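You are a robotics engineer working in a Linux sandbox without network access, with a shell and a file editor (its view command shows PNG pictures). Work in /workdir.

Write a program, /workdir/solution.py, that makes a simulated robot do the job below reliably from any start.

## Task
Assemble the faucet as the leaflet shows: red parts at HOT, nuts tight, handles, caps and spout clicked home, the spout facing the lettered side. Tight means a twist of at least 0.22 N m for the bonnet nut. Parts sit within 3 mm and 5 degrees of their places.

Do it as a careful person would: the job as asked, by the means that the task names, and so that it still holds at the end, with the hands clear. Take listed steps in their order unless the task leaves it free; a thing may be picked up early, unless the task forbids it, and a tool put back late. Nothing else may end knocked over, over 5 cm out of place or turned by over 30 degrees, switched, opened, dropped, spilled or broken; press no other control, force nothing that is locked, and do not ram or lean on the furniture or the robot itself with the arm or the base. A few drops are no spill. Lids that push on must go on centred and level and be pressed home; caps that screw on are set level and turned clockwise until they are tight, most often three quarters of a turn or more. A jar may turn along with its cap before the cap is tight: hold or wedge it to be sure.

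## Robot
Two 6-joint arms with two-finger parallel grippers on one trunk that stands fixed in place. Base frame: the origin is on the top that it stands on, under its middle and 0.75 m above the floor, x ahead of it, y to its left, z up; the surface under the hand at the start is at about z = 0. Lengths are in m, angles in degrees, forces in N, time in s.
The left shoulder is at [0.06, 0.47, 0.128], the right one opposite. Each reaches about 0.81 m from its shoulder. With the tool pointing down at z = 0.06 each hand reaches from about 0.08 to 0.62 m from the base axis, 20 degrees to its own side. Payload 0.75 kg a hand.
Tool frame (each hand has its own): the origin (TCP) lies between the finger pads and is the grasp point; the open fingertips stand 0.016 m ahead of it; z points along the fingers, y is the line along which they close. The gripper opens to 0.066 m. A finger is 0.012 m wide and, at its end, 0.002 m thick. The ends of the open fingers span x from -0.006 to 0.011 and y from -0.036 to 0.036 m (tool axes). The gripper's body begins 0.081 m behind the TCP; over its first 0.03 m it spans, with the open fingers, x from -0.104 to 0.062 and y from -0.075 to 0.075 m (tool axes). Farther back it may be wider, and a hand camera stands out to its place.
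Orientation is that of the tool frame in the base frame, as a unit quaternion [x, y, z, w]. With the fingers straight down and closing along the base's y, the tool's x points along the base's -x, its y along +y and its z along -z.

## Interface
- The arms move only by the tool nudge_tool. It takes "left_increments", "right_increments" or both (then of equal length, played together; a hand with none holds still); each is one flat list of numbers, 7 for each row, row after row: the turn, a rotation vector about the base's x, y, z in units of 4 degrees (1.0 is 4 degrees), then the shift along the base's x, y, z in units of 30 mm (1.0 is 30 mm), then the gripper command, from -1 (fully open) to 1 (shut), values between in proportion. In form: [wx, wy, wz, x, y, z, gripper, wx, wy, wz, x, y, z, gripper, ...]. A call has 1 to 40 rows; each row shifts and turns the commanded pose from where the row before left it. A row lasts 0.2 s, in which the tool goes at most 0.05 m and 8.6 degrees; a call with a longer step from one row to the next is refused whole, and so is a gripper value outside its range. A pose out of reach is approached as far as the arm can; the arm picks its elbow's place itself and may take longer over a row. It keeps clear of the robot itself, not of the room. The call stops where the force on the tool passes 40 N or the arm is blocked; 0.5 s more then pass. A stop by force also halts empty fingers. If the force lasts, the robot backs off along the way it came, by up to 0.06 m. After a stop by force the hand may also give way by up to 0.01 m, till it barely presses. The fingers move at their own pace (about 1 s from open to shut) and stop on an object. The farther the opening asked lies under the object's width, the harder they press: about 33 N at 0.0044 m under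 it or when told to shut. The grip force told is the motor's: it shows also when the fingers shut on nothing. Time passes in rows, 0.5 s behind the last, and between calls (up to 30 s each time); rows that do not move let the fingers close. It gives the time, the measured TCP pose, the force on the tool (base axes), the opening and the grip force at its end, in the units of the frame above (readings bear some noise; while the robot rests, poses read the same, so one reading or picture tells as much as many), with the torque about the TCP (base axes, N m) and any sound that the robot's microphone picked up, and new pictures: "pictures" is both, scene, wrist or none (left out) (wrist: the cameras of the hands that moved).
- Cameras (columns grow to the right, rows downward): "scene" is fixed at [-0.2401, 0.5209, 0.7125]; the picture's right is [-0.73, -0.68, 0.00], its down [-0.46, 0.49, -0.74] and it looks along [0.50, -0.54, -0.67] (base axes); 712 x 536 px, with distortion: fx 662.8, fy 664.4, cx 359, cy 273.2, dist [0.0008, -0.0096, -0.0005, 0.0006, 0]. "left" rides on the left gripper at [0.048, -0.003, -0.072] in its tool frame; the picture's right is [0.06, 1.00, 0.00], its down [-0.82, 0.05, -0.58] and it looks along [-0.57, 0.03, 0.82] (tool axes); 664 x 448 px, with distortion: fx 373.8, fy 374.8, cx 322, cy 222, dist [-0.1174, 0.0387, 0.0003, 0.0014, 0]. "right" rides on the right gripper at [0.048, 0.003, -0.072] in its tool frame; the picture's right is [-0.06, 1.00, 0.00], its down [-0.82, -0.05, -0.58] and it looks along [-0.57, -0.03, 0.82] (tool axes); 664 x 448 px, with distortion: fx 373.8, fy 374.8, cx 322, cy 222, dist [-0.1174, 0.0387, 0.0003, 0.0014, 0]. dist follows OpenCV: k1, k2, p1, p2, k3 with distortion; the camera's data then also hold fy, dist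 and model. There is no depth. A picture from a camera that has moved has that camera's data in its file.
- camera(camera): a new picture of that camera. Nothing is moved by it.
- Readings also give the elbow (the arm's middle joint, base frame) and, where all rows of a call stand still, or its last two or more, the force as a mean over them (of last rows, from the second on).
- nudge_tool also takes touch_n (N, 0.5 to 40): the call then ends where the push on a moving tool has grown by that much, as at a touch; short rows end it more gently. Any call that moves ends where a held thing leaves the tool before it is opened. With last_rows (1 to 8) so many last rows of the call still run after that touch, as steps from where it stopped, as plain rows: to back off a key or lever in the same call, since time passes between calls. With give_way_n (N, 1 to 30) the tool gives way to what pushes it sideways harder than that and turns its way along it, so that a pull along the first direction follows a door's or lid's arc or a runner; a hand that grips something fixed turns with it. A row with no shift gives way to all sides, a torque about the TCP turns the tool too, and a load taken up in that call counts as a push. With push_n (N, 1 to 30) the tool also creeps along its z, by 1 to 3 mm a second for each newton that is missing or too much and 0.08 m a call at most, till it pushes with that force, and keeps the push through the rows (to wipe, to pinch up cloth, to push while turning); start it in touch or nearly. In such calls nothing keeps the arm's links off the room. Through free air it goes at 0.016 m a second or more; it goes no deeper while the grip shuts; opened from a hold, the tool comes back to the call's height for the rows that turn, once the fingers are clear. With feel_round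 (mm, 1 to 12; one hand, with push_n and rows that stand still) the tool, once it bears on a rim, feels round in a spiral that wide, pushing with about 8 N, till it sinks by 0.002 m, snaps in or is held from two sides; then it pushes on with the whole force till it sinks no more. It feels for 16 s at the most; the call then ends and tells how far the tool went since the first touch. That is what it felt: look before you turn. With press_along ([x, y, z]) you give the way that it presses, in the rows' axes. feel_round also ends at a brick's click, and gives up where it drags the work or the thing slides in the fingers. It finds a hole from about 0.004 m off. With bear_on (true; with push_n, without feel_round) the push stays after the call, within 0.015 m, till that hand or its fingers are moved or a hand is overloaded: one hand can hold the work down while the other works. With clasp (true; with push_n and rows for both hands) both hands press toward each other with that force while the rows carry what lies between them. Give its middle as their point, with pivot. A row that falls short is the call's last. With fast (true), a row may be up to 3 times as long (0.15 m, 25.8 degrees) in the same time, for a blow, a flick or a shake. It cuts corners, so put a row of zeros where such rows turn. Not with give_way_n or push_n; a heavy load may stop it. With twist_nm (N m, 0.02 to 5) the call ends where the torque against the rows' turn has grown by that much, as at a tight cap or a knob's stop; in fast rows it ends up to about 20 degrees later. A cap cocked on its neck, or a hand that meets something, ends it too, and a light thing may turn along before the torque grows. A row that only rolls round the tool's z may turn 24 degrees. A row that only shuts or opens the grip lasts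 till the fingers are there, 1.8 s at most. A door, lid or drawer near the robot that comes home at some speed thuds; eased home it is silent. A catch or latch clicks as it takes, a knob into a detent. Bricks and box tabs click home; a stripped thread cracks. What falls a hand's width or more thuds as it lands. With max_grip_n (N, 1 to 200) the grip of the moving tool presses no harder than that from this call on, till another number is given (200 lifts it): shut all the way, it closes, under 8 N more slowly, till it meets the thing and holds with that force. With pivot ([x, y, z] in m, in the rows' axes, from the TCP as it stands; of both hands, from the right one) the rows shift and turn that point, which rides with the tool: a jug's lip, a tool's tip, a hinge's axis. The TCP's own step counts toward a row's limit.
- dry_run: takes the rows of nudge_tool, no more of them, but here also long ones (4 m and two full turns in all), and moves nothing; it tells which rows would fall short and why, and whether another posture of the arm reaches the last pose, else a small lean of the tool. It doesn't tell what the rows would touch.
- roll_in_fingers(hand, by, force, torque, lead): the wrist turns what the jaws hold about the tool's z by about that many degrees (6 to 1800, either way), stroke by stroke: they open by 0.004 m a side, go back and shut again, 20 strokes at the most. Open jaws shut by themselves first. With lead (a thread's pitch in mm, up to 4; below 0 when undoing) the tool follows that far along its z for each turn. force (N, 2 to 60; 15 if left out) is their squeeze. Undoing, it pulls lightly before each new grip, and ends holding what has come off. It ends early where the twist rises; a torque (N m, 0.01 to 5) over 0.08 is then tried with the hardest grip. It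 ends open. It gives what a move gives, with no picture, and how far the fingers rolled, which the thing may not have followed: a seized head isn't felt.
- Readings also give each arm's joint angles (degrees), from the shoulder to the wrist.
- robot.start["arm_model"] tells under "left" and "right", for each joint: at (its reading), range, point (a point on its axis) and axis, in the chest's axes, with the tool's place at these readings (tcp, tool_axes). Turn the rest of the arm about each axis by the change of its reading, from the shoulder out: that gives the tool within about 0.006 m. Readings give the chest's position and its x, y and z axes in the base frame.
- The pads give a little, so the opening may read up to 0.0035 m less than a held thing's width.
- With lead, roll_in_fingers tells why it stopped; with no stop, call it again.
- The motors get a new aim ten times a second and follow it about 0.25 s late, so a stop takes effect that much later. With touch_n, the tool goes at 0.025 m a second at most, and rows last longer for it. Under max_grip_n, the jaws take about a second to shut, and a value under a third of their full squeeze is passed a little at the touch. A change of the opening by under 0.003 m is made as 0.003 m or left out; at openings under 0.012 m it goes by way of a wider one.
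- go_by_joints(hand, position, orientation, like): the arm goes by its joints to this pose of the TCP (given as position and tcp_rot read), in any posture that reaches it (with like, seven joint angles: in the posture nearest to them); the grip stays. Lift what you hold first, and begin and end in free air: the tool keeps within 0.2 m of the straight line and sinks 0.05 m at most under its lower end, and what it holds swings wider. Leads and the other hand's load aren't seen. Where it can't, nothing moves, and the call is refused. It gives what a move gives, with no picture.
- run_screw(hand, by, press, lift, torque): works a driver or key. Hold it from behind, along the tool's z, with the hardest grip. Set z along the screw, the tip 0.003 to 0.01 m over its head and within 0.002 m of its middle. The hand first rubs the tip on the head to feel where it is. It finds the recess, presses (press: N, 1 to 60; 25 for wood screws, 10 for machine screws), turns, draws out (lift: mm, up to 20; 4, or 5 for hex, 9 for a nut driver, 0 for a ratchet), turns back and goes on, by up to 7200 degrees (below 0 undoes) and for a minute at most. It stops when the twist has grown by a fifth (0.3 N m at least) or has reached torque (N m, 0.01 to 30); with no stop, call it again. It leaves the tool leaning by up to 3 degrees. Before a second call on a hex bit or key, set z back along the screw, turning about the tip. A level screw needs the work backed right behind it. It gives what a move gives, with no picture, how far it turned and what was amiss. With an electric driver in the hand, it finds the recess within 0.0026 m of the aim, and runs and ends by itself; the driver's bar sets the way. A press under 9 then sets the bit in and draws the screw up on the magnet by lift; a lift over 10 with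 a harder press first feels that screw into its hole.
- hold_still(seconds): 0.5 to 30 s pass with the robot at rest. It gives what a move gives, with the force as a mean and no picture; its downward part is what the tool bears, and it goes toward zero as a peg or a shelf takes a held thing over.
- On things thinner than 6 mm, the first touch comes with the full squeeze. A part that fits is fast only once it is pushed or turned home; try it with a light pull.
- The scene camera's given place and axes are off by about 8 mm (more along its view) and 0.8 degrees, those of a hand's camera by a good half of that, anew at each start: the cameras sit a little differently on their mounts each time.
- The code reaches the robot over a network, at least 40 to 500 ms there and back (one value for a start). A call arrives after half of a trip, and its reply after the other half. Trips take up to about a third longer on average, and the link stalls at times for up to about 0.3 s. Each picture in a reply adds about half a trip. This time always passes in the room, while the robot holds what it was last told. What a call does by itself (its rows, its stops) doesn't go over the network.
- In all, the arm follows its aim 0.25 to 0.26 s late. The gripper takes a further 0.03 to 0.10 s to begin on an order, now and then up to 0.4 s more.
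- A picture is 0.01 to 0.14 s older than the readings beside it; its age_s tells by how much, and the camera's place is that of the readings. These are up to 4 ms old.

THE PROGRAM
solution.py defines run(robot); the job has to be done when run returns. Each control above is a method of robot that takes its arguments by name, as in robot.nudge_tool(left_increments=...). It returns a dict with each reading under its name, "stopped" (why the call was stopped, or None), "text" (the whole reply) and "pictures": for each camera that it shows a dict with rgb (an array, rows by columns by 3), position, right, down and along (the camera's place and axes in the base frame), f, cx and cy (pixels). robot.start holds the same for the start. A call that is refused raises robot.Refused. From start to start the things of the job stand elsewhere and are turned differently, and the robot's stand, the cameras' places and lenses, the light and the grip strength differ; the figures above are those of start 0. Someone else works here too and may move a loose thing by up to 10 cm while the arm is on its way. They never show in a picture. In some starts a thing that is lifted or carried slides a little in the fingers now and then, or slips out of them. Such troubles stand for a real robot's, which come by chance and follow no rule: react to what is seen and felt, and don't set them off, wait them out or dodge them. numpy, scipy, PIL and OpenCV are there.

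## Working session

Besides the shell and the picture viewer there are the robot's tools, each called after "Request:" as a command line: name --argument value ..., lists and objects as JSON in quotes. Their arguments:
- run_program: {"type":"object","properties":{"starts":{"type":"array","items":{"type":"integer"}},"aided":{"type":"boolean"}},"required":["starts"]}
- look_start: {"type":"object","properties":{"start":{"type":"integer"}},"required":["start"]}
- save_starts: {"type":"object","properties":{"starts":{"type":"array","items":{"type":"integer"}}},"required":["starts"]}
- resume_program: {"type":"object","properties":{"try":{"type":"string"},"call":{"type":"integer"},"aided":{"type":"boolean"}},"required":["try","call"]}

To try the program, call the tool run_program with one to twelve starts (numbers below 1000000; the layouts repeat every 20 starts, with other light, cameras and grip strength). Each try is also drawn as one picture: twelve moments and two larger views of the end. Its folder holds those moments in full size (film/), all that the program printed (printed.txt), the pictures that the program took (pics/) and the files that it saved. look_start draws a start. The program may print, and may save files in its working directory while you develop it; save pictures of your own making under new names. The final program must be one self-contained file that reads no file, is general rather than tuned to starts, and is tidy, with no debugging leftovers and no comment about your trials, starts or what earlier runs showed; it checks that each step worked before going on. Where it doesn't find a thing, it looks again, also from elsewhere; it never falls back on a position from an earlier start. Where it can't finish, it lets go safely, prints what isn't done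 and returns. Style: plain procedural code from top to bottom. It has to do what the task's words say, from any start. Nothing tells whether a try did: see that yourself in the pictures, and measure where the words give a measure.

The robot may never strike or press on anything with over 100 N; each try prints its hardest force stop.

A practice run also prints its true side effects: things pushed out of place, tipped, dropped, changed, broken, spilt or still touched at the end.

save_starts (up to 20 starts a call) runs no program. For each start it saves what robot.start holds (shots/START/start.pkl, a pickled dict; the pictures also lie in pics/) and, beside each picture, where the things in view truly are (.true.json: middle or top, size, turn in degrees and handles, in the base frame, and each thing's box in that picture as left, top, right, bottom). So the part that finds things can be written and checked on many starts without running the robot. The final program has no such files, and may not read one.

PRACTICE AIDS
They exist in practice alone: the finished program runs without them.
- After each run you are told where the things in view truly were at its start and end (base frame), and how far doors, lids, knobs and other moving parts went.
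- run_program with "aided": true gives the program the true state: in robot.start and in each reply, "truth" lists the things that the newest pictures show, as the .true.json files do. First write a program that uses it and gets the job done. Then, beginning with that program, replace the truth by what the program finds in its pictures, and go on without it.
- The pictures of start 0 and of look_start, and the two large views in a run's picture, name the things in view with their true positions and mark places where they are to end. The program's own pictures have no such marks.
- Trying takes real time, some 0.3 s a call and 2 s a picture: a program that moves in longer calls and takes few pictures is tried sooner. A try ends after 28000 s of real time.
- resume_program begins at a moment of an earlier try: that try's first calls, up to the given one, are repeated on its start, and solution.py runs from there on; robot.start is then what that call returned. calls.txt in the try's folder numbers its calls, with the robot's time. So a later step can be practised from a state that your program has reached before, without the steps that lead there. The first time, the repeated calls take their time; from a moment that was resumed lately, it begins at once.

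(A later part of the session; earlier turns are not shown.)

Request:
run_program --starts '[240,242,243,244,245,248,249,250,253,257,261,267]' --aided true

```text
start 240: the program ran to its end; ended at 1408 s after 815 calls; force stops 0; side effects: none; picture: runs/044_start240/film.png
truly, at the start (base frame, m): faucet body middle [0.26, -0.02, 0.04], turned -90.0 degrees; hot valve middle [0.354, 0.219, 0.035], turned -69.0 degrees; bell cover middle [0.415, 0.171, 0.026], turned -165.0 degrees; cold valve middle [0.185, 0.178, 0.035], turned 103.0 degrees; bell cover middle [0.158, 0.317, 0.024], turned -9.0 degrees; spout sleeve middle [0.206, -0.391, 0.02], turned -84.0 degrees; bonnet nut middle [0.279, 0.159, 0.016], turned 32.0 degrees; cross handle middle [0.268, -0.214, 0.021], turned 102.0 degrees; hot index cap middle [0.174, -0.305, 0.015], turned -168.0 degrees; bonnet nut middle [0.285, 0.235, 0.016], turned -23.0 degrees; cross handle middle [0.319, -0.381, 0.021], turned -112.0 degrees; cold index cap middle [0.15, -0.238, 0.007], turned 45.0 degrees; gooseneck spout middle [0.388, -0.277, 0.104], turned 1.0 degrees; faucet valve board middle [0.295, 0.27, 0.004], turned -90.0 degrees; faucet leaflet middle [0.564, -0.023, 0.133], turned -90.0 degrees; faucet trim board middle [0.298, -0.304, 0.015], turned -89.0 degrees
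truly, at the end (base frame, m): faucet body middle [0.258, -0.023, 0.04], turned -90.0 degrees; bell cover middle [0.258, 0.079, 0.074], turned -120.0 degrees; cold valve middle [0.259, -0.124, 0.083], turned 135.0 degrees; bell cover middle [0.258, -0.123, 0.074], turned 94.0 degrees; spout sleeve middle [0.258, -0.022, 0.068], turned -84.0 degrees; cross handle middle [0.258, 0.079, 0.109], turned -89.0 degrees; hot index cap middle [0.258, 0.079, 0.125], turned 104.0 degrees; cross handle middle [0.259, -0.125, 0.109], turned 90.0 degrees; cold index cap middle [0.259, -0.125, 0.125], turned 54.0 degrees; gooseneck spout middle [0.212, -0.024, 0.155], turned -88.0 degrees; faucet trim board middle [0.298, -0.304, 0.015], turned -89.0 degrees; faucet valve board middle [0.295, 0.27, 0.004], turned -90.0 degrees; checked towel middle [0.591, 0.454, 0.019], its own corners [[0.552, 0.556, 0.001], [0.499, 0.461, 0.001], [0.669, 0.401, 0.01], [0.672, 0.435, 0.001]], 22% lying open; salt mill middle [0.64, -0.55, 0.09], turned -90.0 degrees

start 242: the program ran to its end; ended at 1641 s after 823 calls; force stops 0; side effects: none; picture: runs/044_start242/film.png
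truly, at the start (base frame, m): faucet body middle [0.31, -0.07, 0.04], turned -90.0 degrees; hot valve middle [0.426, 0.242, 0.035], turned -157.0 degrees; bell cover middle [0.221, 0.191, 0.026], turned -163.0 degrees; cold valve middle [0.362, 0.224, 0.035], turned 146.0 degrees; bell cover middle [0.256, 0.281, 0.026], turned 6.0 degrees; spout sleeve middle [0.221, -0.33, 0.017], turned 49.0 degrees; bonnet nut middle [0.355, 0.128, 0.016], turned -19.0 degrees; cross handle middle [0.351, -0.303, 0.021], turned 174.0 degrees; hot index cap middle [0.277, -0.334, 0.015], turned -92.0 degrees; bonnet nut middle [0.329, 0.297, 0.016], turned 18.0 degrees; cross handle middle [0.362, -0.439, 0.021], turned -45.0 degrees; gooseneck spout middle [0.452, -0.332, 0.104], turned -2.0 degrees; faucet valve board middle [0.345, 0.228, 0.004], turned -83.0 degrees; faucet leaflet middle [0.617, -0.045, 0.133], turned -91.0 degrees; faucet trim board middle [0.361, -0.352, 0.015], turned -92.0 degrees
truly, at the end (base frame, m): faucet body middle [0.309, -0.07, 0.04], turned -91.0 degrees; bell cover middle [0.31, 0.031, 0.074], turned -129.0 degrees; bell cover middle [0.308, -0.173, 0.074], turned -80.0 degrees; cross handle middle [0.31, 0.031, 0.109], turned -180.0 degrees; hot index cap middle [0.31, 0.031, 0.125], turned -104.0 degrees; cross handle middle [0.308, -0.172, 0.109], turned -1.0 degrees; cold index cap middle [0.308, -0.172, 0.125], turned -11.0 degrees; gooseneck spout middle [0.262, -0.069, 0.155], turned -91.0 degrees; faucet trim board middle [0.36, -0.353, 0.015], turned -92.0 degrees; faucet valve board middle [0.345, 0.228, 0.004], turned -83.0 degrees; checked towel middle [0.641, 0.404, 0.019], its own corners [[0.602, 0.506, 0.001], [0.549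, 0.411, 0.001], [0.719, 0.351, 0.01], [0.722, 0.385, 0.001]], 22% lying open

start 243: the program ran to its end; ended at 1921 s after 949 calls; force stops 0; side effects: none; picture: runs/044_start243/film.png
truly, at the start (base frame, m): faucet body middle [0.31, -0.07, 0.04], turned -90.0 degrees; hot valve middle [0.502, 0.258, 0.01], turned -85.0 degrees; bell cover middle [0.284, 0.311, 0.026], turned 87.0 degrees; cold valve middle [0.282, 0.113, 0.035], turned 105.0 degrees; bell cover middle [0.433, 0.12, 0.026], turned -78.0 degrees; spout sleeve middle [0.3, -0.475, 0.02], turned -70.0 degrees; bonnet nut middle [0.346, 0.121, 0.016], turned 141.0 degrees; cross handle middle [0.335, -0.302, 0.021], turned 116.0 degrees; hot index cap middle [0.198, -0.341, 0.007], turned -135.0 degrees; bonnet nut middle [0.332, 0.235, 0.016], turned -85.0 degrees; cross handle middle [0.354, -0.407, 0.021], turned 2.0 degrees; cold index cap middle [0.196, -0.246, 0.007], turned -136.0 degrees; gooseneck spout middle [0.448, -0.333, 0.104], turned 0.0 degrees; faucet valve board middle [0.332, 0.23, 0.004], turned -85.0 degrees; faucet trim board middle [0.358, -0.357, 0.015], turned -90.0 degrees; faucet leaflet middle [0.625, -0.048, 0.133], turned -92.0 degrees
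truly, at the end (base frame, m): faucet body middle [0.311, -0.071, 0.04], turned -88.0 degrees; bell cover middle [0.314, -0.173, 0.074], turned -81.0 degrees; cold valve middle [0.313, -0.173, 0.083], turned 3.0 degrees; bell cover middle [0.309, 0.03, 0.074], turned -107.0 degrees; spout sleeve middle [0.31, -0.072, 0.068], turned 2.0 degrees; cross handle middle [0.308, 0.03, 0.109], turned 92.0 degrees; hot index cap middle [0.308, 0.03, 0.125], turned 166.0 degrees; cross handle middle [0.313, -0.173, 0.109], turned 91.0 degrees; cold index cap middle [0.313, -0.173, 0.125], turned -115.0 degrees; gooseneck spout middle [0.264, -0.072, 0.155], turned -90.0 degrees; faucet trim board middle [0.357, -0.358, 0.015], turned -90.0 degrees; faucet valve board middle [0.332, 0.23, 0.004], turned -85.0 degrees; checked towel middle [0.641, 0.404, 0.019], its own corners [[0.602, 0.506, 0.001], [0.548, 0.411, 0.001], [0.719, 0.351, 0.01], [0.722, 0.385, 0.001]], 22% lying open

start 244: the program ran to its end; ended at 1583 s after 859 calls; force stops 0; side effects: none; picture: runs/044_start244/film.png
truly, at the start (base frame, m): faucet body middle [0.324, -0.067, 0.04], turned -84.0 degrees; hot valve middle [0.365, 0.147, 0.035], turned 60.0 degrees; bell cover middle [0.43, 0.15, 0.026], turned -90.0 degrees; cold valve middle [0.466, 0.209, 0.035], turned -62.0 degrees; bell cover middle [0.408, 0.22, 0.026], turned -166.0 degrees; spout sleeve middle [0.219, -0.385, 0.018], turned 110.0 degrees; bonnet nut middle [0.312, 0.228, 0.016], turned 49.0 degrees; cross handle middle [0.311, -0.302, 0.021], turned -12.0 degrees; hot index cap middle [0.274, -0.382, 0.015], turned -83.0 degrees; bonnet nut middle [0.297, 0.32, 0.016], turned -74.0 degrees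; cross handle middle [0.382, -0.387, 0.021], turned 79.0 degrees; cold index cap middle [0.213, -0.326, 0.011], turned -101.0 degrees; gooseneck spout middle [0.446, -0.352, 0.104], turned 7.0 degrees; faucet valve board middle [0.345, 0.22, 0.004], turned -90.0 degrees; faucet leaflet middle [0.615, -0.07, 0.133], turned -90.0 degrees; faucet trim board middle [0.36, -0.387, 0.015], turned -83.0 degrees
truly, at the end (base frame, m): faucet body middle [0.324, -0.067, 0.04], turned -84.0 degrees; bell cover middle [0.314, 0.034, 0.074], turned -123.0 degrees; bell cover middle [0.334, -0.168, 0.074], turned 31.0 degrees; spout sleeve middle [0.324, -0.067, 0.068], turned 34.0 degrees; cross handle middle [0.314, 0.034, 0.109], turned -83.0 degrees; hot index cap middle [0.314, 0.034, 0.125], turned -149.0 degrees; cross handle middle [0.334, -0.168, 0.109], turned -174.0 degrees; cold index cap middle [0.334, -0.168, 0.125], turned -175.0 degrees; gooseneck spout middle [0.278, -0.072, 0.155], turned -84.0 degrees; faucet trim board middle [0.36, -0.387, 0.015], turned -83.0 degrees; faucet valve board middle [0.345, 0.22, 0.004], turned -90.0 degrees; checked towel middle [0.641, 0.404, 0.019], its own corners [[0.602, 0.506, 0.001], [0.548, 0.411, 0.001], [0.719, 0.351, 0.01], [0.722, 0.385, 0.001]], 22% lying open; faucet leaflet middle [0.615, -0.07, 0.133], turned -90.0 degrees

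start 245: the program ran to its end; ended at 1699 s after 1036 calls; force stops 0; side effects: none; picture: runs/044_start245/film.png
truly, at the start (base frame, m): faucet body middle [0.275, -0.112, 0.04], turned -96.0 degrees; hot valve middle [0.243, 0.173, 0.035], turned -20.0 degrees; bell cover middle [0.416, 0.291, 0.023], turned -177.0 degrees; cold valve middle [0.371, 0.074, 0.035], turned 42.0 degrees; bell cover middle [0.412, 0.156, 0.026], turned -178.0 degrees; spout sleeve middle [0.225, -0.532, 0.02], turned 3.0 degrees; bonnet nut middle [0.317, 0.199, 0.016], turned -42.0 degrees; cross handle middle [0.28, -0.355, 0.021], turned 162.0 degrees; hot index cap middle [0.199, -0.411, 0.015], turned -5.0 degrees; bonnet nut middle [0.23, 0.256, 0.016], turned 49.0 degrees; cross handle middle [0.296, -0.439, 0.021], turned -91.0 degrees; gooseneck spout middle [0.387, -0.391, 0.104], turned -1.0 degrees; faucet valve board middle [0.285, 0.188, 0.004], turned -96.0 degrees; faucet leaflet middle [0.559, 0.004, 0.133], turned -87.0 degrees; faucet trim board middle [0.296, -0.414, 0.015], turned -91.0 degrees
truly, at the end (base frame, m): faucet body middle [0.274, -0.112, 0.04], turned -96.0 degrees; bell cover middle [0.284, -0.01, 0.074], turned 84.0 degrees; cold valve middle [0.264, -0.213, 0.083], turned 49.0 degrees; bell cover middle [0.264, -0.213, 0.074], turned 178.0 degrees; spout sleeve middle [0.274, -0.112, 0.068], turned 72.0 degrees; cross handle middle [0.264, -0.213, 0.109], turned 84.0 degrees; hot index cap middle [0.284, -0.011, 0.125], turned -165.0 degrees; cross handle middle [0.284, -0.011, 0.109], turned -98.0 degrees; cold index cap middle [0.264, -0.213, 0.125], turned -176.0 degrees; gooseneck spout middle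 [0.228, -0.109, 0.155], turned -94.0 degrees; faucet trim board middle [0.296, -0.414, 0.015], turned -91.0 degrees; faucet valve board middle [0.285, 0.188, 0.004], turned -96.0 degrees; checked towel middle [0.591, 0.354, 0.019], its own corners [[0.552, 0.456, 0.001], [0.498, 0.361, 0.001], [0.669, 0.301, 0.009], [0.67, 0.336, 0.001]], 22% lying open

start 248: the program ran to its end; ended at 1568 s after 843 calls; force stops 0; side effects: none; picture: runs/044_start248/film.png
truly, at the start (base frame, m): faucet body middle [0.31, -0.07, 0.04], turned -90.0 degrees; hot valve middle [0.328, 0.277, 0.035], turned -10.0 degrees; bell cover middle [0.267, 0.263, 0.026], turned 41.0 degrees; cold valve middle [0.415, 0.298, 0.035], turned -112.0 degrees; bell cover middle [0.245, 0.177, 0.026], turned 87.0 degrees; spout sleeve middle [0.23, -0.483, 0.017], turned -177.0 degrees; bonnet nut middle [0.365, 0.129, 0.016], turned 107.0 degrees; cross handle middle [0.3, -0.275, 0.021], turned 148.0 degrees; hot index cap middle [0.275, -0.389, 0.015], turned 95.0 degrees; bonnet nut middle [0.356, 0.201, 0.016], turned 25.0 degrees; cross handle middle [0.366, -0.479, 0.021], turned 12.0 degrees; cold index cap middle [0.232, -0.302, 0.012], turned 83.0 degrees; gooseneck spout middle [0.456, -0.352, 0.104], turned -3.0 degrees; faucet valve board middle [0.345, 0.22, 0.004], turned -90.0 degrees; faucet leaflet middle [0.614, -0.122, 0.133], turned -90.0 degrees; faucet trim board middle [0.365, -0.372, 0.015], turned -93.0 degrees
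truly, at the end (base frame, m): faucet body middle [0.311, -0.071, 0.04], turned -89.0 degrees; bell cover middle [0.313, -0.171, 0.074], turned -87.0 degrees; bell cover middle [0.309, 0.031, 0.074], turned 106.0 degrees; spout sleeve middle [0.31, -0.071, 0.068], turned 96.0 degrees; cross handle middle [0.313, -0.172, 0.109], turned 90.0 degrees; hot index cap middle [0.308, 0.031, 0.125], turned 102.0 degrees; cross handle middle [0.308, 0.031, 0.109], turned 90.0 degrees; cold index cap middle [0.313, -0.172, 0.125], turned -89.0 degrees; gooseneck spout middle [0.264, -0.072, 0.155], turned -89.0 degrees; faucet trim board middle [0.362, -0.373, 0.015], turned -92.0 degrees; faucet valve board middle [0.345, 0.22, 0.004], turned -90.0 degrees; faucet leaflet middle [0.614, -0.122, 0.133], turned -90.0 degrees; checked towel middle [0.641, 0.404, 0.019], its own corners [[0.602, 0.506, 0.001], [0.548, 0.411, 0.001], [0.719, 0.351, 0.01], [0.722, 0.385, 0.001]], 22% lying open

start 249: the program ran to its end; ended at 1746 s after 988 calls; force stops 0; side effects: none; picture: runs/044_start249/film.png
truly, at the start (base frame, m): faucet body middle [0.31, -0.07, 0.04], turned -90.0 degrees; hot valve middle [0.37, 0.246, 0.035], turned -177.0 degrees; bell cover middle [0.455, 0.123, 0.026], turned 77.0 degrees; cold valve middle [0.392, 0.178, 0.035], turned 152.0 degrees; spout sleeve middle [0.273, -0.458, 0.02], turned -45.0 degrees; bonnet nut middle [0.304, 0.179, 0.016], turned 173.0 degrees; cross handle middle [0.298, -0.275, 0.021], turned -42.0 degrees; hot index cap middle [0.259, -0.343, 0.015], turned -94.0 degrees; bonnet nut middle [0.358, 0.335, 0.016], turned -144.0 degrees; cross handle middle [0.354, -0.443, 0.021], turned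 155.0 degrees; cold index cap middle [0.19, -0.251, 0.007], turned -168.0 degrees; gooseneck spout middle [0.434, -0.347, 0.104], turned -4.0 degrees; faucet valve board middle [0.345, 0.22, 0.004], turned -90.0 degrees; faucet leaflet middle [0.612, -0.103, 0.133], turned -87.0 degrees; faucet trim board middle [0.343, -0.365, 0.015], turned -94.0 degrees
truly, at the end (base frame, m): faucet body middle [0.309, -0.076, 0.04], turned -90.0 degrees; bell cover middle [0.308, -0.178, 0.074], turned -44.0 degrees; cold valve middle [0.309, -0.177, 0.083], turned 76.0 degrees; bell cover middle [0.311, 0.026, 0.074], turned 160.0 degrees; spout sleeve middle [0.309, -0.076, 0.068], turned 28.0 degrees; cross handle middle [0.31, 0.026, 0.109], turned -2.0 degrees; hot index cap middle [0.31, 0.026, 0.125], turned -32.0 degrees; cross handle middle [0.309, -0.178, 0.109], turned 89.0 degrees; cold index cap middle [0.309, -0.178, 0.125], turned -166.0 degrees; gooseneck spout middle [0.263, -0.076, 0.155], turned -90.0 degrees; faucet trim board middle [0.341, -0.364, 0.015], turned -94.0 degrees; faucet valve board middle [0.345, 0.22, 0.004], turned -90.0 degrees; checked towel middle [0.641, 0.404, 0.019], its own corners [[0.602, 0.506, 0.001], [0.548, 0.411, 0.001], [0.719, 0.351, 0.01], [0.722, 0.385, 0.001]], 22% lying open; faucet leaflet middle [0.612, -0.103, 0.133], turned -87.0 degrees

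start 250: the program ran to its end; ended at 1612 s after 892 calls; force stops 0; side effects: none; picture: runs/044_start250/film.png
truly, at the start (base frame, m): faucet body middle [0.31, -0.07, 0.04], turned -90.0 degrees; hot valve middle [0.389, 0.213, 0.035], turned -128.0 degrees; bell cover middle [0.29, 0.121, 0.026], turned -79.0 degrees; cold valve middle [0.52, 0.193, 0.01], turned 94.0 degrees; bell cover middle [0.394, 0.301, 0.026], turned 49.0 degrees; bonnet nut middle [0.355, 0.109, 0.016], turned 76.0 degrees; cross handle middle [0.373, -0.283, 0.021], turned -5.0 degrees; hot index cap middle [0.269, -0.379, 0.015], turned -88.0 degrees; bonnet nut middle [0.29, 0.212, 0.016], turned 105.0 degrees; cross handle middle [0.348, -0.472, 0.021], turned 7.0 degrees; cold index cap middle [0.222, -0.281, 0.015], turned 28.0 degrees; gooseneck spout middle [0.439, -0.328, 0.104], turned 2.0 degrees; faucet valve board middle [0.342, 0.208, 0.004], turned -89.0 degrees; faucet leaflet middle [0.602, -0.162, 0.133], turned -89.0 degrees; faucet trim board middle [0.35, -0.356, 0.015], turned -88.0 degrees
truly, at the end (base frame, m): faucet body middle [0.31, -0.072, 0.04], turned -90.0 degrees; bell cover middle [0.31, 0.029, 0.074], turned -117.0 degrees; bell cover middle [0.309, -0.173, 0.074], turned -101.0 degrees; spout sleeve middle [0.309, -0.072, 0.068], turned -94.0 degrees; cross handle middle [0.309, -0.174, 0.109], turned -87.0 degrees; hot index cap middle [0.31, 0.03, 0.125], turned -16.0 degrees; cross handle middle [0.31, 0.03, 0.109], turned 90.0 degrees; cold index cap middle [0.309, -0.174, 0.125], turned 27.0 degrees; gooseneck spout middle [0.263, -0.072, 0.155], turned -90.0 degrees; faucet trim board middle [0.349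, -0.356, 0.015], turned -88.0 degrees; faucet valve board middle [0.342, 0.208, 0.004], turned -89.0 degrees; faucet leaflet middle [0.602, -0.162, 0.133], turned -89.0 degrees; checked towel middle [0.641, 0.404, 0.019], its own corners [[0.602, 0.506, 0.001], [0.549, 0.411, 0.001], [0.719, 0.351, 0.01], [0.722, 0.385, 0.001]], 22% lying open

start 253: the program ran to its end; ended at 1702 s after 861 calls; force stops 0; side effects: none; picture: runs/044_start253/film.png
truly, at the start (base frame, m): faucet body middle [0.31, -0.07, 0.04], turned -90.0 degrees; hot valve middle [0.28, 0.273, 0.035], turned 178.0 degrees; bell cover middle [0.224, 0.258, 0.026], turned 78.0 degrees; cold valve middle [0.417, 0.319, 0.035], turned 87.0 degrees; bell cover middle [0.324, 0.327, 0.026], turned -116.0 degrees; spout sleeve middle [0.213, -0.325, 0.017], turned -180.0 degrees; bonnet nut middle [0.312, 0.149, 0.016], turned 12.0 degrees; cross handle middle [0.374, -0.347, 0.021], turned -105.0 degrees; hot index cap middle [0.261, -0.418, 0.015], turned 85.0 degrees; bonnet nut middle [0.385, 0.233, 0.016], turned 98.0 degrees; cross handle middle [0.367, -0.469, 0.021], turned -180.0 degrees; cold index cap middle [0.296, -0.268, 0.015], turned -85.0 degrees; gooseneck spout middle [0.444, -0.333, 0.104], turned -1.0 degrees; faucet valve board middle [0.347, 0.243, 0.004], turned -92.0 degrees; faucet trim board middle [0.354, -0.356, 0.015], turned -91.0 degrees; faucet leaflet middle [0.608, 0.027, 0.133], turned -92.0 degrees
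truly, at the end (base frame, m): faucet body middle [0.306, -0.072, 0.04], turned -90.0 degrees; bell cover middle [0.306, -0.175, 0.074], turned 154.0 degrees; bell cover middle [0.305, 0.031, 0.074], turned -126.0 degrees; spout sleeve middle [0.306, -0.073, 0.068], turned 91.0 degrees; cross handle middle [0.306, -0.174, 0.109], turned 0.0 degrees; hot index cap middle [0.306, 0.029, 0.125], turned 46.0 degrees; cross handle middle [0.306, 0.029, 0.109], turned -179.0 degrees; cold index cap middle [0.306, -0.174, 0.125], turned 46.0 degrees; gooseneck spout middle [0.26, -0.072, 0.155], turned -91.0 degrees; faucet trim board middle [0.354, -0.356, 0.015], turned -91.0 degrees; faucet valve board middle [0.347, 0.243, 0.004], turned -92.0 degrees; checked towel middle [0.641, 0.404, 0.019], its own corners [[0.602, 0.506, 0.001], [0.549, 0.411, 0.001], [0.719, 0.351, 0.01], [0.722, 0.385, 0.001]], 22% lying open

start 257: the program ran to its end; ended at 1543 s after 871 calls; force stops 0; side effects: none; picture: runs/044_start257/film.png
truly, at the start (base frame, m): faucet body middle [0.31, -0.07, 0.04], turned -90.0 degrees; hot valve middle [0.528, 0.166, 0.01], turned -95.0 degrees; bell cover middle [0.265, 0.139, 0.026], turned -28.0 degrees; cold valve middle [0.299, 0.258, 0.035], turned 146.0 degrees; bell cover middle [0.439, 0.301, 0.026], turned -131.0 degrees; spout sleeve middle [0.223, -0.48, 0.02], turned 90.0 degrees; bonnet nut middle [0.422, 0.204, 0.016], turned -135.0 degrees; cross handle middle [0.323, -0.297, 0.021], turned -91.0 degrees; hot index cap middle [0.217, -0.311, 0.015], turned -47.0 degrees; bonnet nut middle [0.346, 0.321, 0.016], turned -93.0 degrees; cross handle middle [0.343, -0.445, 0.021], turned -95.0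 degrees; cold index cap middle [0.224, -0.267, 0.015], turned 126.0 degrees; gooseneck spout middle [0.412, -0.344, 0.104], turned -1.0 degrees; faucet valve board middle [0.349, 0.234, 0.004], turned -93.0 degrees; faucet leaflet middle [0.614, -0.12, 0.133], turned -87.0 degrees; faucet trim board middle [0.322, -0.367, 0.015], turned -91.0 degrees
truly, at the end (base frame, m): faucet body middle [0.312, -0.074, 0.04], turned -90.0 degrees; bell cover middle [0.312, -0.176, 0.074], turned -155.0 degrees; bell cover middle [0.311, 0.028, 0.074], turned 153.0 degrees; spout sleeve middle [0.312, -0.075, 0.068], turned -1.0 degrees; cross handle middle [0.311, 0.027, 0.109], turned -91.0 degrees; hot index cap middle [0.311, 0.027, 0.125], turned -96.0 degrees; cross handle middle [0.312, -0.176, 0.109], turned 90.0 degrees; cold index cap middle [0.312, -0.176, 0.125], turned 121.0 degrees; gooseneck spout middle [0.265, -0.075, 0.155], turned -89.0 degrees; faucet trim board middle [0.321, -0.365, 0.015], turned -91.0 degrees; faucet valve board middle [0.349, 0.234, 0.004], turned -93.0 degrees; faucet leaflet middle [0.614, -0.12, 0.133], turned -87.0 degrees; checked towel middle [0.641, 0.404, 0.019], its own corners [[0.602, 0.506, 0.001], [0.549, 0.411, 0.001], [0.719, 0.351, 0.01], [0.722, 0.385, 0.001]], 22% lying open

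start 261: the program ran to its end; ended at 1931 s after 998 calls; force stops 0; side effects: none; picture: runs/044_start261/film.png
truly, at the start (base frame, m): faucet body middle [0.31, -0.07, 0.04], turned -90.0 degrees; hot valve middle [0.453, 0.306, 0.035], turned 9.0 degrees; bell cover middle [0.47, 0.236, 0.026], turned -138.0 degrees; cold valve middle [0.422, 0.052, 0.01], turned 2.0 degrees; bell cover middle [0.269, 0.139, 0.026], turned -177.0 degrees; spout sleeve middle [0.223, -0.451, 0.02], turned -1.0 degrees; bonnet nut middle [0.365, 0.204, 0.016], turned -24.0 degrees; cross handle middle [0.361, -0.294, 0.021], turned -97.0 degrees; hot index cap middle [0.231, -0.378, 0.015], turned -86.0 degrees; bonnet nut middle [0.321, 0.289, 0.016], turned -7.0 degrees; cross handle middle [0.327, -0.44, 0.021], turned 83.0 degrees; cold index cap middle [0.277, -0.278, 0.015], turned -97.0 degrees; gooseneck spout middle [0.444, -0.351, 0.104], turned -7.0 degrees; faucet valve board middle [0.345, 0.223, 0.004], turned -90.0 degrees; faucet leaflet middle [0.621, -0.035, 0.133], turned -91.0 degrees; faucet trim board middle [0.352, -0.363, 0.015], turned -97.0 degrees
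truly, at the end (base frame, m): faucet body middle [0.31, -0.07, 0.04], turned -90.0 degrees; hot valve middle [0.309, 0.032, 0.083], turned -21.0 degrees; bell cover middle [0.309, 0.032, 0.074], turned 177.0 degrees; bell cover middle [0.309, -0.171, 0.074], turned 78.0 degrees; spout sleeve middle [0.31, -0.069, 0.068], turned 3.0 degrees; cross handle middle [0.31, 0.032, 0.109], turned -91.0 degrees; hot index cap middle [0.31, 0.032, 0.125], turned 45.0 degrees; cross handle middle [0.31, -0.171, 0.109], turned -1.0 degrees; cold index cap middle [0.31, -0.171, 0.125], turned -115.0 degrees; gooseneck spout middle [0.263, -0.07, 0.155], turned -89.0 degrees; faucet trim board middle [0.35, -0.364, 0.015], turned -97.0 degrees; faucet valve board middle [0.345, 0.223, 0.004], turned -90.0 degrees; checked towel middle [0.641, 0.404, 0.019], its own corners [[0.602, 0.506, 0.001], [0.549, 0.411, 0.001], [0.719, 0.351, 0.01], [0.722, 0.385, 0.001]], 22% lying open

start 267: the program ran to its end; ended at 1908 s after 1138 calls; force stops 0; side effects: none; picture: runs/044_start267/film.png
truly, at the start (base frame, m): faucet body middle [0.31, 0.03, 0.04], turned -90.0 degrees; hot valve middle [0.254, 0.346, 0.035], turned 33.0 degrees; bell cover middle [0.432, 0.217, 0.026], turned -159.0 degrees; cold valve middle [0.406, 0.287, 0.035], turned -41.0 degrees; bell cover middle [0.339, 0.432, 0.026], turned -82.0 degrees; spout sleeve middle [0.205, -0.375, 0.018], turned 77.0 degrees; bonnet nut middle [0.352, 0.292, 0.016], turned 126.0 degrees; cross handle middle [0.33, -0.19, 0.021], turned 77.0 degrees; hot index cap middle [0.269, -0.232, 0.015], turned 101.0 degrees; bonnet nut middle [0.354, 0.359, 0.016], turned -113.0 degrees;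 cross handle middle [0.338, -0.292, 0.021], turned -90.0 degrees; cold index cap middle [0.209, -0.161, 0.015], turned 90.0 degrees; gooseneck spout middle [0.427, -0.242, 0.104], turned 0.0 degrees; faucet valve board middle [0.334, 0.341, 0.004], turned -104.0 degrees; faucet trim board middle [0.338, -0.267, 0.015], turned -90.0 degrees; faucet leaflet middle [0.616, 0.129, 0.133], turned -92.0 degrees
truly, at the end (base frame, m): faucet body middle [0.312, 0.033, 0.04], turned -86.0 degrees; bell cover middle [0.319, -0.069, 0.074], turned 124.0 degrees; bell cover middle [0.305, 0.135, 0.074], turned -159.0 degrees; spout sleeve middle [0.312, 0.033, 0.068], turned 59.0 degrees; cross handle middle [0.305, 0.135, 0.109], turned -174.0 degrees; hot index cap middle [0.305, 0.135, 0.125], turned -76.0 degrees; cross handle middle [0.319, -0.068, 0.109], turned 4.0 degrees; cold index cap middle [0.319, -0.068, 0.125], turned 67.0 degrees; gooseneck spout middle [0.265, 0.03, 0.155], turned -85.0 degrees; faucet valve board middle [0.334, 0.341, 0.004], turned -104.0 degrees; faucet trim board middle [0.338, -0.267, 0.015], turned -90.0 degrees; faucet leaflet middle [0.616, 0.129, 0.133], turned -92.0 degrees; salt mill middle [0.69, -0.5, 0.09], turned -90.0 degrees; checked towel middle [0.641, 0.504, 0.019], its own corners [[0.602, 0.606, 0.001], [0.549, 0.511, 0.001], [0.719, 0.451, 0.01], [0.722, 0.485, 0.001]], 22% lying open
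```

```bash
cd /workdir; for r in runs/044_*; do echo "== $r $(tail -1 $r/dev.txt)"; grep -E "TROUBLE|slid\?|RAKE|DROPPED|Traceback|after search missing \[\(|missing \[\(" $r/dev.txt | cut -c1-170; echo "   stuck: $(grep -c STUCK $r/dev.txt) plans: $(grep -c PLAN $r/dev.txt) $(grep 'RESULT handle' $r/dev.txt | awk '{printf "%s ",$NF}')"; done
```

```text
== runs/044_start240 [815 t1408] END 0
[373 t789] TROUBLE the sleeve is not where it was refit < approach < fetch < mount < attempt
   stuck: 1 plans: 16 0.6 -0.1 
== runs/044_start242 [823 t1641] END 0
   stuck: 0 plans: 17 0.7 -0.7 
== runs/044_start243 [949 t1921] END 0
   stuck: 0 plans: 21 0.1 -0.6 
== runs/044_start244 [859 t1583] END 0
   stuck: 0 plans: 15 1.1 0.2 
== runs/044_start245 [1036 t1699] END 0
[217 t308] TROUBLE the nut is not where it was refit < approach < fetch < mount < attempt
[235 t341] TROUBLE the nut slipped out of the fingers check_grip < send < stay < look < take < fetch
[252 t374] TROUBLE the nut slipped out of the fingers check_grip < send < play < glide < take < fetch
[399 t744] TROUBLE the nut slipped out of the fingers check_grip < send < play < glide < take < fetch
   stuck: 7 plans: 18 -1.8 -0.1 
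== runs/044_start248 [843 t1567] END 0
[717 t1347] TROUBLE the blue cap does not sit right in the fingers see_held < put_down < fetch < mount < attempt
   stuck: 0 plans: 19 -1.6 -1.2 
== runs/044_start249 [988 t1746] END 0
   stuck: 5 plans: 19 -1.5 -0.2 
== runs/044_start250 [892 t1612] END 0
   stuck: 1 plans: 17 0.5 1.9 
== runs/044_start253 [861 t1702] END 0
   stuck: 4 plans: 18 1.2 -0.5 
== runs/044_start257 [871 t1543] END 0
[806 t1441] slid? 0.21 -17 0.58 22 [-0.    0.    0.03]
[809 t1458] slid? 0.37 2 0.39 3 [-0.    0.    0.01]
   stuck: 0 plans: 18 -1.4 -0.2 
== runs/044_start261 [998 t1930] END 0
[449 t1067] TROUBLE the right arm was stopped play < glide < close_on < take < fetch < mount
[720 t1453] TROUBLE the handle is not where it was refit < approach < fetch < mount < attempt
   stuck: 8 plans: 19 -1.4 -1.1 
== runs/044_start267 [1138 t1908] END 0
[656 t1184] TROUBLE the sleeve does not go onto its place seat < mount < attempt
   stuck: 17 plans: 17 1.7 0.3 
```

```bash
cd /workdir && f(){ echo "=== $1"; awk -F'[][ ]' -v a=$2 -v b=$3 '$2>=a && $2<=b' runs/044_start$1/dev.txt | grep -v "   sink" | cut -c1-${4:-210}; }; f 245 205 270; f 245 385 420; f 257 795 871; f 261 440 470
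```

```text
=== 245
[211 t296] body 0.91 276 marks 178 183 [ 0.12 -0.21  0.   -0.03 -0.01  0.09]
[211 t296] measure blue valve 0.46 [ 0.13  0.57  1.33  1.26 -0.92 -0.  ] [16, 13, 11, -15, -10, -8] TRUTH d[ 0.6  0.1 -0. ] tilt 0 yaw 145.0
[211 t296] RESULT blue valve cold False 1.3 1.5 -0.0
[211 t296] CHECKPOINT step2 211
[213 t301] PLAN nut hot left 2.2 tilt 7 at [233. 260.   4.] to None
[217 t308] refit nut 0.4 0.0 [ -4.13  -3.01   8.89 -14.47   4.34   2.44] tilt 3 TRUTH d[ -0.  -92.4  -4.7] tilt 0
[217 t308] TROUBLE the nut is not where it was refit < approach < fetch < mount < attempt
[219 t314] changes [[240.0, 264.0, 18.0], [240.0, 172.0, 18.0]]
[225 t326] examine [240. 264.  18.] [('nut', np.float64(1.12), np.float64(0.9), array([228., 166.,  16.]), 0, 'TRUTH d[-0.2 -0.7 -0. ] tilt 0')]
[225 t326] PLAN nut hot left 3.5 tilt 20 at [317. 199.   8.] to None
[229 t334] refit nut 0.77 0.79 [-0.69 -0.36 -0.48  0.   -0.   -0.15] tilt 0 TRUTH d[1.2 0.7 0.7] tilt 0
[232 t338] at grasp [ 0.13 -0.57  0.68  0.38  0.25  0.38] F[-3.4  4.1  4.9] M[ 0.14 -0.01  0.09] w57.5 g0.1
[233 t339] shut [ 1.99 -1.67  0.59  0.18 -0.1   0.34] F[-2.5  2.5  3.5] M[ 0.02  0.01 -0.01] w36.9 g33.0
[235 t341]    >> nudge_tool stopped in row 1 (left hand): the held thing left the tool; the commanded pose is now the  None
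[235 t341] TROUBLE the nut slipped out of the fingers check_grip < send < stay < look < take < fetch
[237 t346] changes [[240.0, 264.0, 18.0], [240.0, 172.0, 18.0], [312.0, 216.0, 18.0], [348.0, 212.0, 18.0]]
[243 t358] examine [240. 264.  18.] [('nut', np.float64(1.11), np.float64(0.89), array([312., 201.,  15.]), 0, 'TRUTH d[ 0.2 -0.6  0.4] tilt 0')]
[243 t358] PLAN nut hot left 3.5 tilt 20 at [312. 201.   7.] to None
[247 t368] refit nut 0.76 0.61 [ 0.23 -0.28 -0.22  0.    0.   -0.16] tilt 0 TRUTH d[-0.  -0.3  0.6] tilt 0
[250 t372] at grasp [-0.2   0.72  0.61  0.23 -0.11  0.04] F[ 0.4 -0.4  2.7] M[-0.02  0.07  0.03] w56.9 g0.1
[251 t373] shut [-0.41 -0.12  0.43  0.02 -0.08  0.02] F[-2.2  0.8  6.9] M[-0.07  0.02 -0.01] w36.9 g33.0
[252 t374]    >> nudge_tool stopped in row 3 (left hand): the held thing left the tool; the commanded pose is now the  None
[252 t374] TROUBLE the nut slipped out of the fingers check_grip < send < play < glide < take < fetch
[254 t377] changes [[240.0, 264.0, 18.0], [240.0, 172.0, 18.0], [312.0, 212.0, 18.0], [344.0, 212.0, 18.0]]
[260 t390] examine [240. 264.  18.] [('nut', np.float64(1.11), np.float64(0.89), array([309., 202.,  15.]), 0, 'TRUTH d[-0.2 -0.4  0.7] tilt 0')]
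[260 t390] PLAN nut hot left 3.5 tilt 20 at [228. 166.   8.] to None
[264 t398] refit nut 0.78 0.87 [-0.28 -0.65 -0.57  0.    0.   17.18] tilt 0 TRUTH d[ 0.1 -0.1  0.5] tilt 0
[270 t404] at grasp [ 0.66 -1.36  0.53  0.08 -0.08  0.43] F[-0.9 -0.2 -1.7] M[-0.07 -0.04  0.08] w56.9 g0.0
=== 245
[387 t724] body 0.79 126 marks 75 84 [0.66 0.07 0.01 0.01 0.01 0.14]
[387 t724] measure nut 0.68 [-0.19 -0.32 -0.43 -0.76  0.25  0.  ] [72, 72, 69, -33, -24, -47] TRUTH d[ 1.1  0.7 -0. ] tilt 0 yaw 24.0
[387 t724] RESULT nut hot False -0.4 0.9 -0.0
[387 t724] CHECKPOINT step3 387
[389 t728] PLAN nut cold left 10.8 tilt 10 at [309. 202.   7.] to [168.  36.   0.]
[393 t737] refit nut 0.86 0.87 [ -0.14  -0.21   0.68   0.    -0.   -93.46] tilt 0 TRUTH d[ 2.8 -0.   0. ] tilt 0
[397 t742] at grasp [-0.3   0.34 -0.52  0.1  -0.01 -0.11] F[ 0.2 -1.6  0.6] M[0.04 0.05 0.02] w56.9 g0.0
[398 t743] shut [-0.41  0.51 -1.06  0.16  0.07 -0.1 ] F[-1.4 -0.5  3.5] M[-0.08 -0.05  0.03] w36.7 g32.9
[399 t744]    >> nudge_tool stopped in row 3 (left hand): the held thing left the tool; the commanded pose is now the  None
[399 t744] TROUBLE the nut slipped out of the fingers check_grip < send < play < glide < take < fetch
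[401 t747] changes [[320.0, 200.0, 18.0]]
[407 t759] examine [320. 200.  18.] [('nut', np.float64(1.06), np.float64(0.88), array([310., 203.,  16.]), 0, 'TRUTH d[ 3.5 -0.4  0. ] tilt 0')]
[407 t759] PLAN nut cold left 10.8 tilt 10 at [310. 203.   8.] to [168.  36.   0.]
[411 t769] refit nut 0.75 0.75 [  0.03   0.01  -0.51  -0.     0.   135.66] tilt 0 TRUTH d[ 3.5 -0.5  0.5] tilt 0
[417 t775] at grasp [-0.17  0.65 -0.57  0.24  0.18  0.25] F[-1.5  2.3  0.3] M[0.08 0.03 0.02] w56.9 g0.2
[418 t776] shut [-0.17 -1.46 -0.36  0.03 -0.01 -0.03] F[-1.5  2.2 -0.2] M[ 0.06  0.05 -0.01] w36.9 g32.7
[420 t778] held 0.59 firm [-0.71  0.01 -0.1  -0.15  1.02  0.02] [32, 17, -18, -15, 17] F[-0.5  0.5 -2.7] M[-0.04 -0.08 -0.03] w36.9 g32.9 TRUTH d[ 3.7 -0.1  0.7] tilt 0 vs 1
=== 257
[798 t1433] refit spout 0.66 0.6 [-0.64  0.16 -0.58  0.22  0.38 -0.15] tilt 3 TRUTH d[0.8 1.2 1.9] tilt 3
[803 t1438] at grasp [-0.84 -0.36 -0.78 -0.15  0.34  0.06] F[-1.7 -0.6 -2.3] M[ 0.04 -0.08  0.  ] w36.2 g0.1
[804 t1439] shut [-0.69 -0.39 -0.39 -0.09  0.4   0.21] F[-2.8 -2.4 -0.5] M[-0.03 -0.05  0.04] w16.2 g33.1
[806 t1441] slid? 0.21 -17 0.58 22 [-0.    0.    0.03]
[806 t1441] held 0.58 firm [-2.39 -0.21  0.08 -0.9  -0.06 -0.19] [33, 16, -2, -4, 16] F[-1.1 -0.2 -3.9] M[ 0.09 -0.1   0.  ] w16.2 g33.4 TRUTH d[ 1.5 -0.5 -0.2] tilt 3 vs 3
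[809 t1458] slid? 0.37 2 0.39 3 [-0.    0.    0.01]
[809 t1458] held 0.58 LOOSE [-1.36 -0.44  1.97 -0.22  5.95 -1.73] [8, 11, -11, 17, 11] F[ 4.4  3.1 -1.5] M[-0.06  0.    0.06] w16.2 g33.2 TRUTH d[-2.   3.6  0.2] tilt 10 vs 7
[809 t1458] body 0.47 55 marks 25 36 [ 0.32 -0.47 -0.   -0.    0.    0.56]
[811 t1464] held 0.62 firm [-0.48 -0.04 -0.25  0.06  0.79 -0.02] [36, 12, 16, 8, 20] F[ 0.4 -0.2 -0.6] M[-0.07 -0.02  0.04] w16.2 g32.4 TRUTH d[-1.9  1.9  0.6] tilt 4 vs 1
[811 t1464] body 0.53 72 marks 41 56 [ 0.76 -0.35 -0.02 -0.01  0.01  0.24]
[848 t1499] body 0.83 270 marks 102 116 [-1.48  0.02 -0.02 -0.01 -0.03 -0.88]
[848 t1499] measure spout 0.67 [ 0.7   0.12  2.94  0.32 -2.17 -1.93] [155, 153, 149, 141, 39, 31, 156, 156, 157, 152, 32, 28, 157, 156, 165, 152, 58, 33] TRUTH d[-3.5  1.   0. ] tilt 2 yaw -2.0
[848 t1499] SWIVEL right 2.4 2 2 [0.   0.   0.07] 35
[852 t1511] refit spout 0.48 0.57 [ 0.5   0.21 -1.52 -0.14 -0.32  0.68] tilt 2 TRUTH d[-0.6 -0.1  0.7] tilt 2
[855 t1514] at grasp [ 0.79 -0.41 -0.12 -0.25 -0.01 -0.17] F[0.3 1.7 1.5] M[-0.06  0.03  0.04] w36.2 g0.0
[856 t1516] shut [-0.21  0.38 -0.28  0.1  -0.08  0.33] F[0.5 0.  3.2] M[-0.01  0.01  0.09] w16.2 g32.8
[857 t1517]    turned 2 [ 0.2   0.5  -0.2  -0.02 -0.55  0.34] F[-2.  -3.1 -0.1] M[ 0.02 -0.18 -0.07] w16.2 g32.8
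[863 t1521]    >> nudge_tool None snap
[870 t1533] body 0.81 269 marks 99 118 [ 0.4   0.72  0.03  0.02 -0.    0.12]
[870 t1533] measure spout 0.64 [-0.24  0.17 -0.22  0.28  0.34  1.65] [133, 132, 93, 58, 28, -2, 139, 134, 133, 99, 28, -6, 135, 129, 93, 40, 15, -11] TRUTH d[-0.5 -1.  -0. ] tilt 0 yaw 1.0
[870 t1533] RESULT spout middle True -0.2 0.5 1.6
[870 t1533] CHECKPOINT step12 870
[871 t1543] END 0
=== 261
[441 t1046] body 0.9 358 marks 199 210 [ 0.06 -0.18  0.01  0.01  0.13 -0.03]
[441 t1046] measure nut 0.7 [ 0.3   0.01 -0.74  0.15 -0.05 -0.  ] [79, 71, 71, -10, -15, -29] TRUTH d[-0.   0.7  0. ] tilt 0 yaw 247.0
[441 t1046] RESULT nut cold False -0.7 0.2 -0.0
[441 t1046] CHECKPOINT step4 441
[443 t1050] PLAN sleeve middle right 3.7 tilt 7 at [ 227. -452.    5.] to None
[447 t1064] refit sleeve 0.62 0.64 [ 0.36  1.7   0.2   0.9  -5.38 -0.49] tilt 3 TRUTH d[-0.6 -1.2  3. ] tilt 0
[449 t1067] TROUBLE the right arm was stopped play < glide < close_on < take < fetch < mount
[451 t1070] PLAN sleeve middle right 3.6 tilt 9 at [ 228. -450.    5.] to None
[455 t1082] refit sleeve 0.72 0.63 [ 3.31 -0.84 -0.8   0.24 -6.58 -0.72] tilt 9 TRUTH d[-2.5 -0.3  3.9] tilt 0
[459 t1087] at grasp [-0.19 -0.06  0.33 -0.05  0.06  0.04] F[ 0.5 -0.5  2. ] M[0.04 0.12 0.04] w60.5 g0.0
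[460 t1089] shut [-0.9   0.04 -0.36 -0.09  0.19  0.1 ] F[ 0.1 -1.3 10.8] M[-0.18  0.2   0.05] w40.6 g32.7
[462 t1092] held 0.38 firm [ 0.28 -0.16 -1.61 -0.43  2.78 -0.06] [10, 6, 5, -1, 7] F[ 1.3 -0.4 -3.1] M[-0.02 -0.07 -0.01] w40.6 g32.9 TRUTH d[-2.6  1.7  4.8] tilt 6 vs 8
[465 t1104] held 0.53 LOOSE [ 0.22  0.01 -2.55 -0.05  7.82  0.02] [-1, -8, 14, -15, -9] F[1.6 0.9 0.7] M[-0.08  0.03 -0.03] w40.6 g32.9 TRUTH d[ 1.4 -0.5  2.5] tilt 6 vs 5
[465 t1104] body 0.58 195 marks 93 142 [ 0.12 -0.05  0.03 -0.   -0.02  0.05]
```

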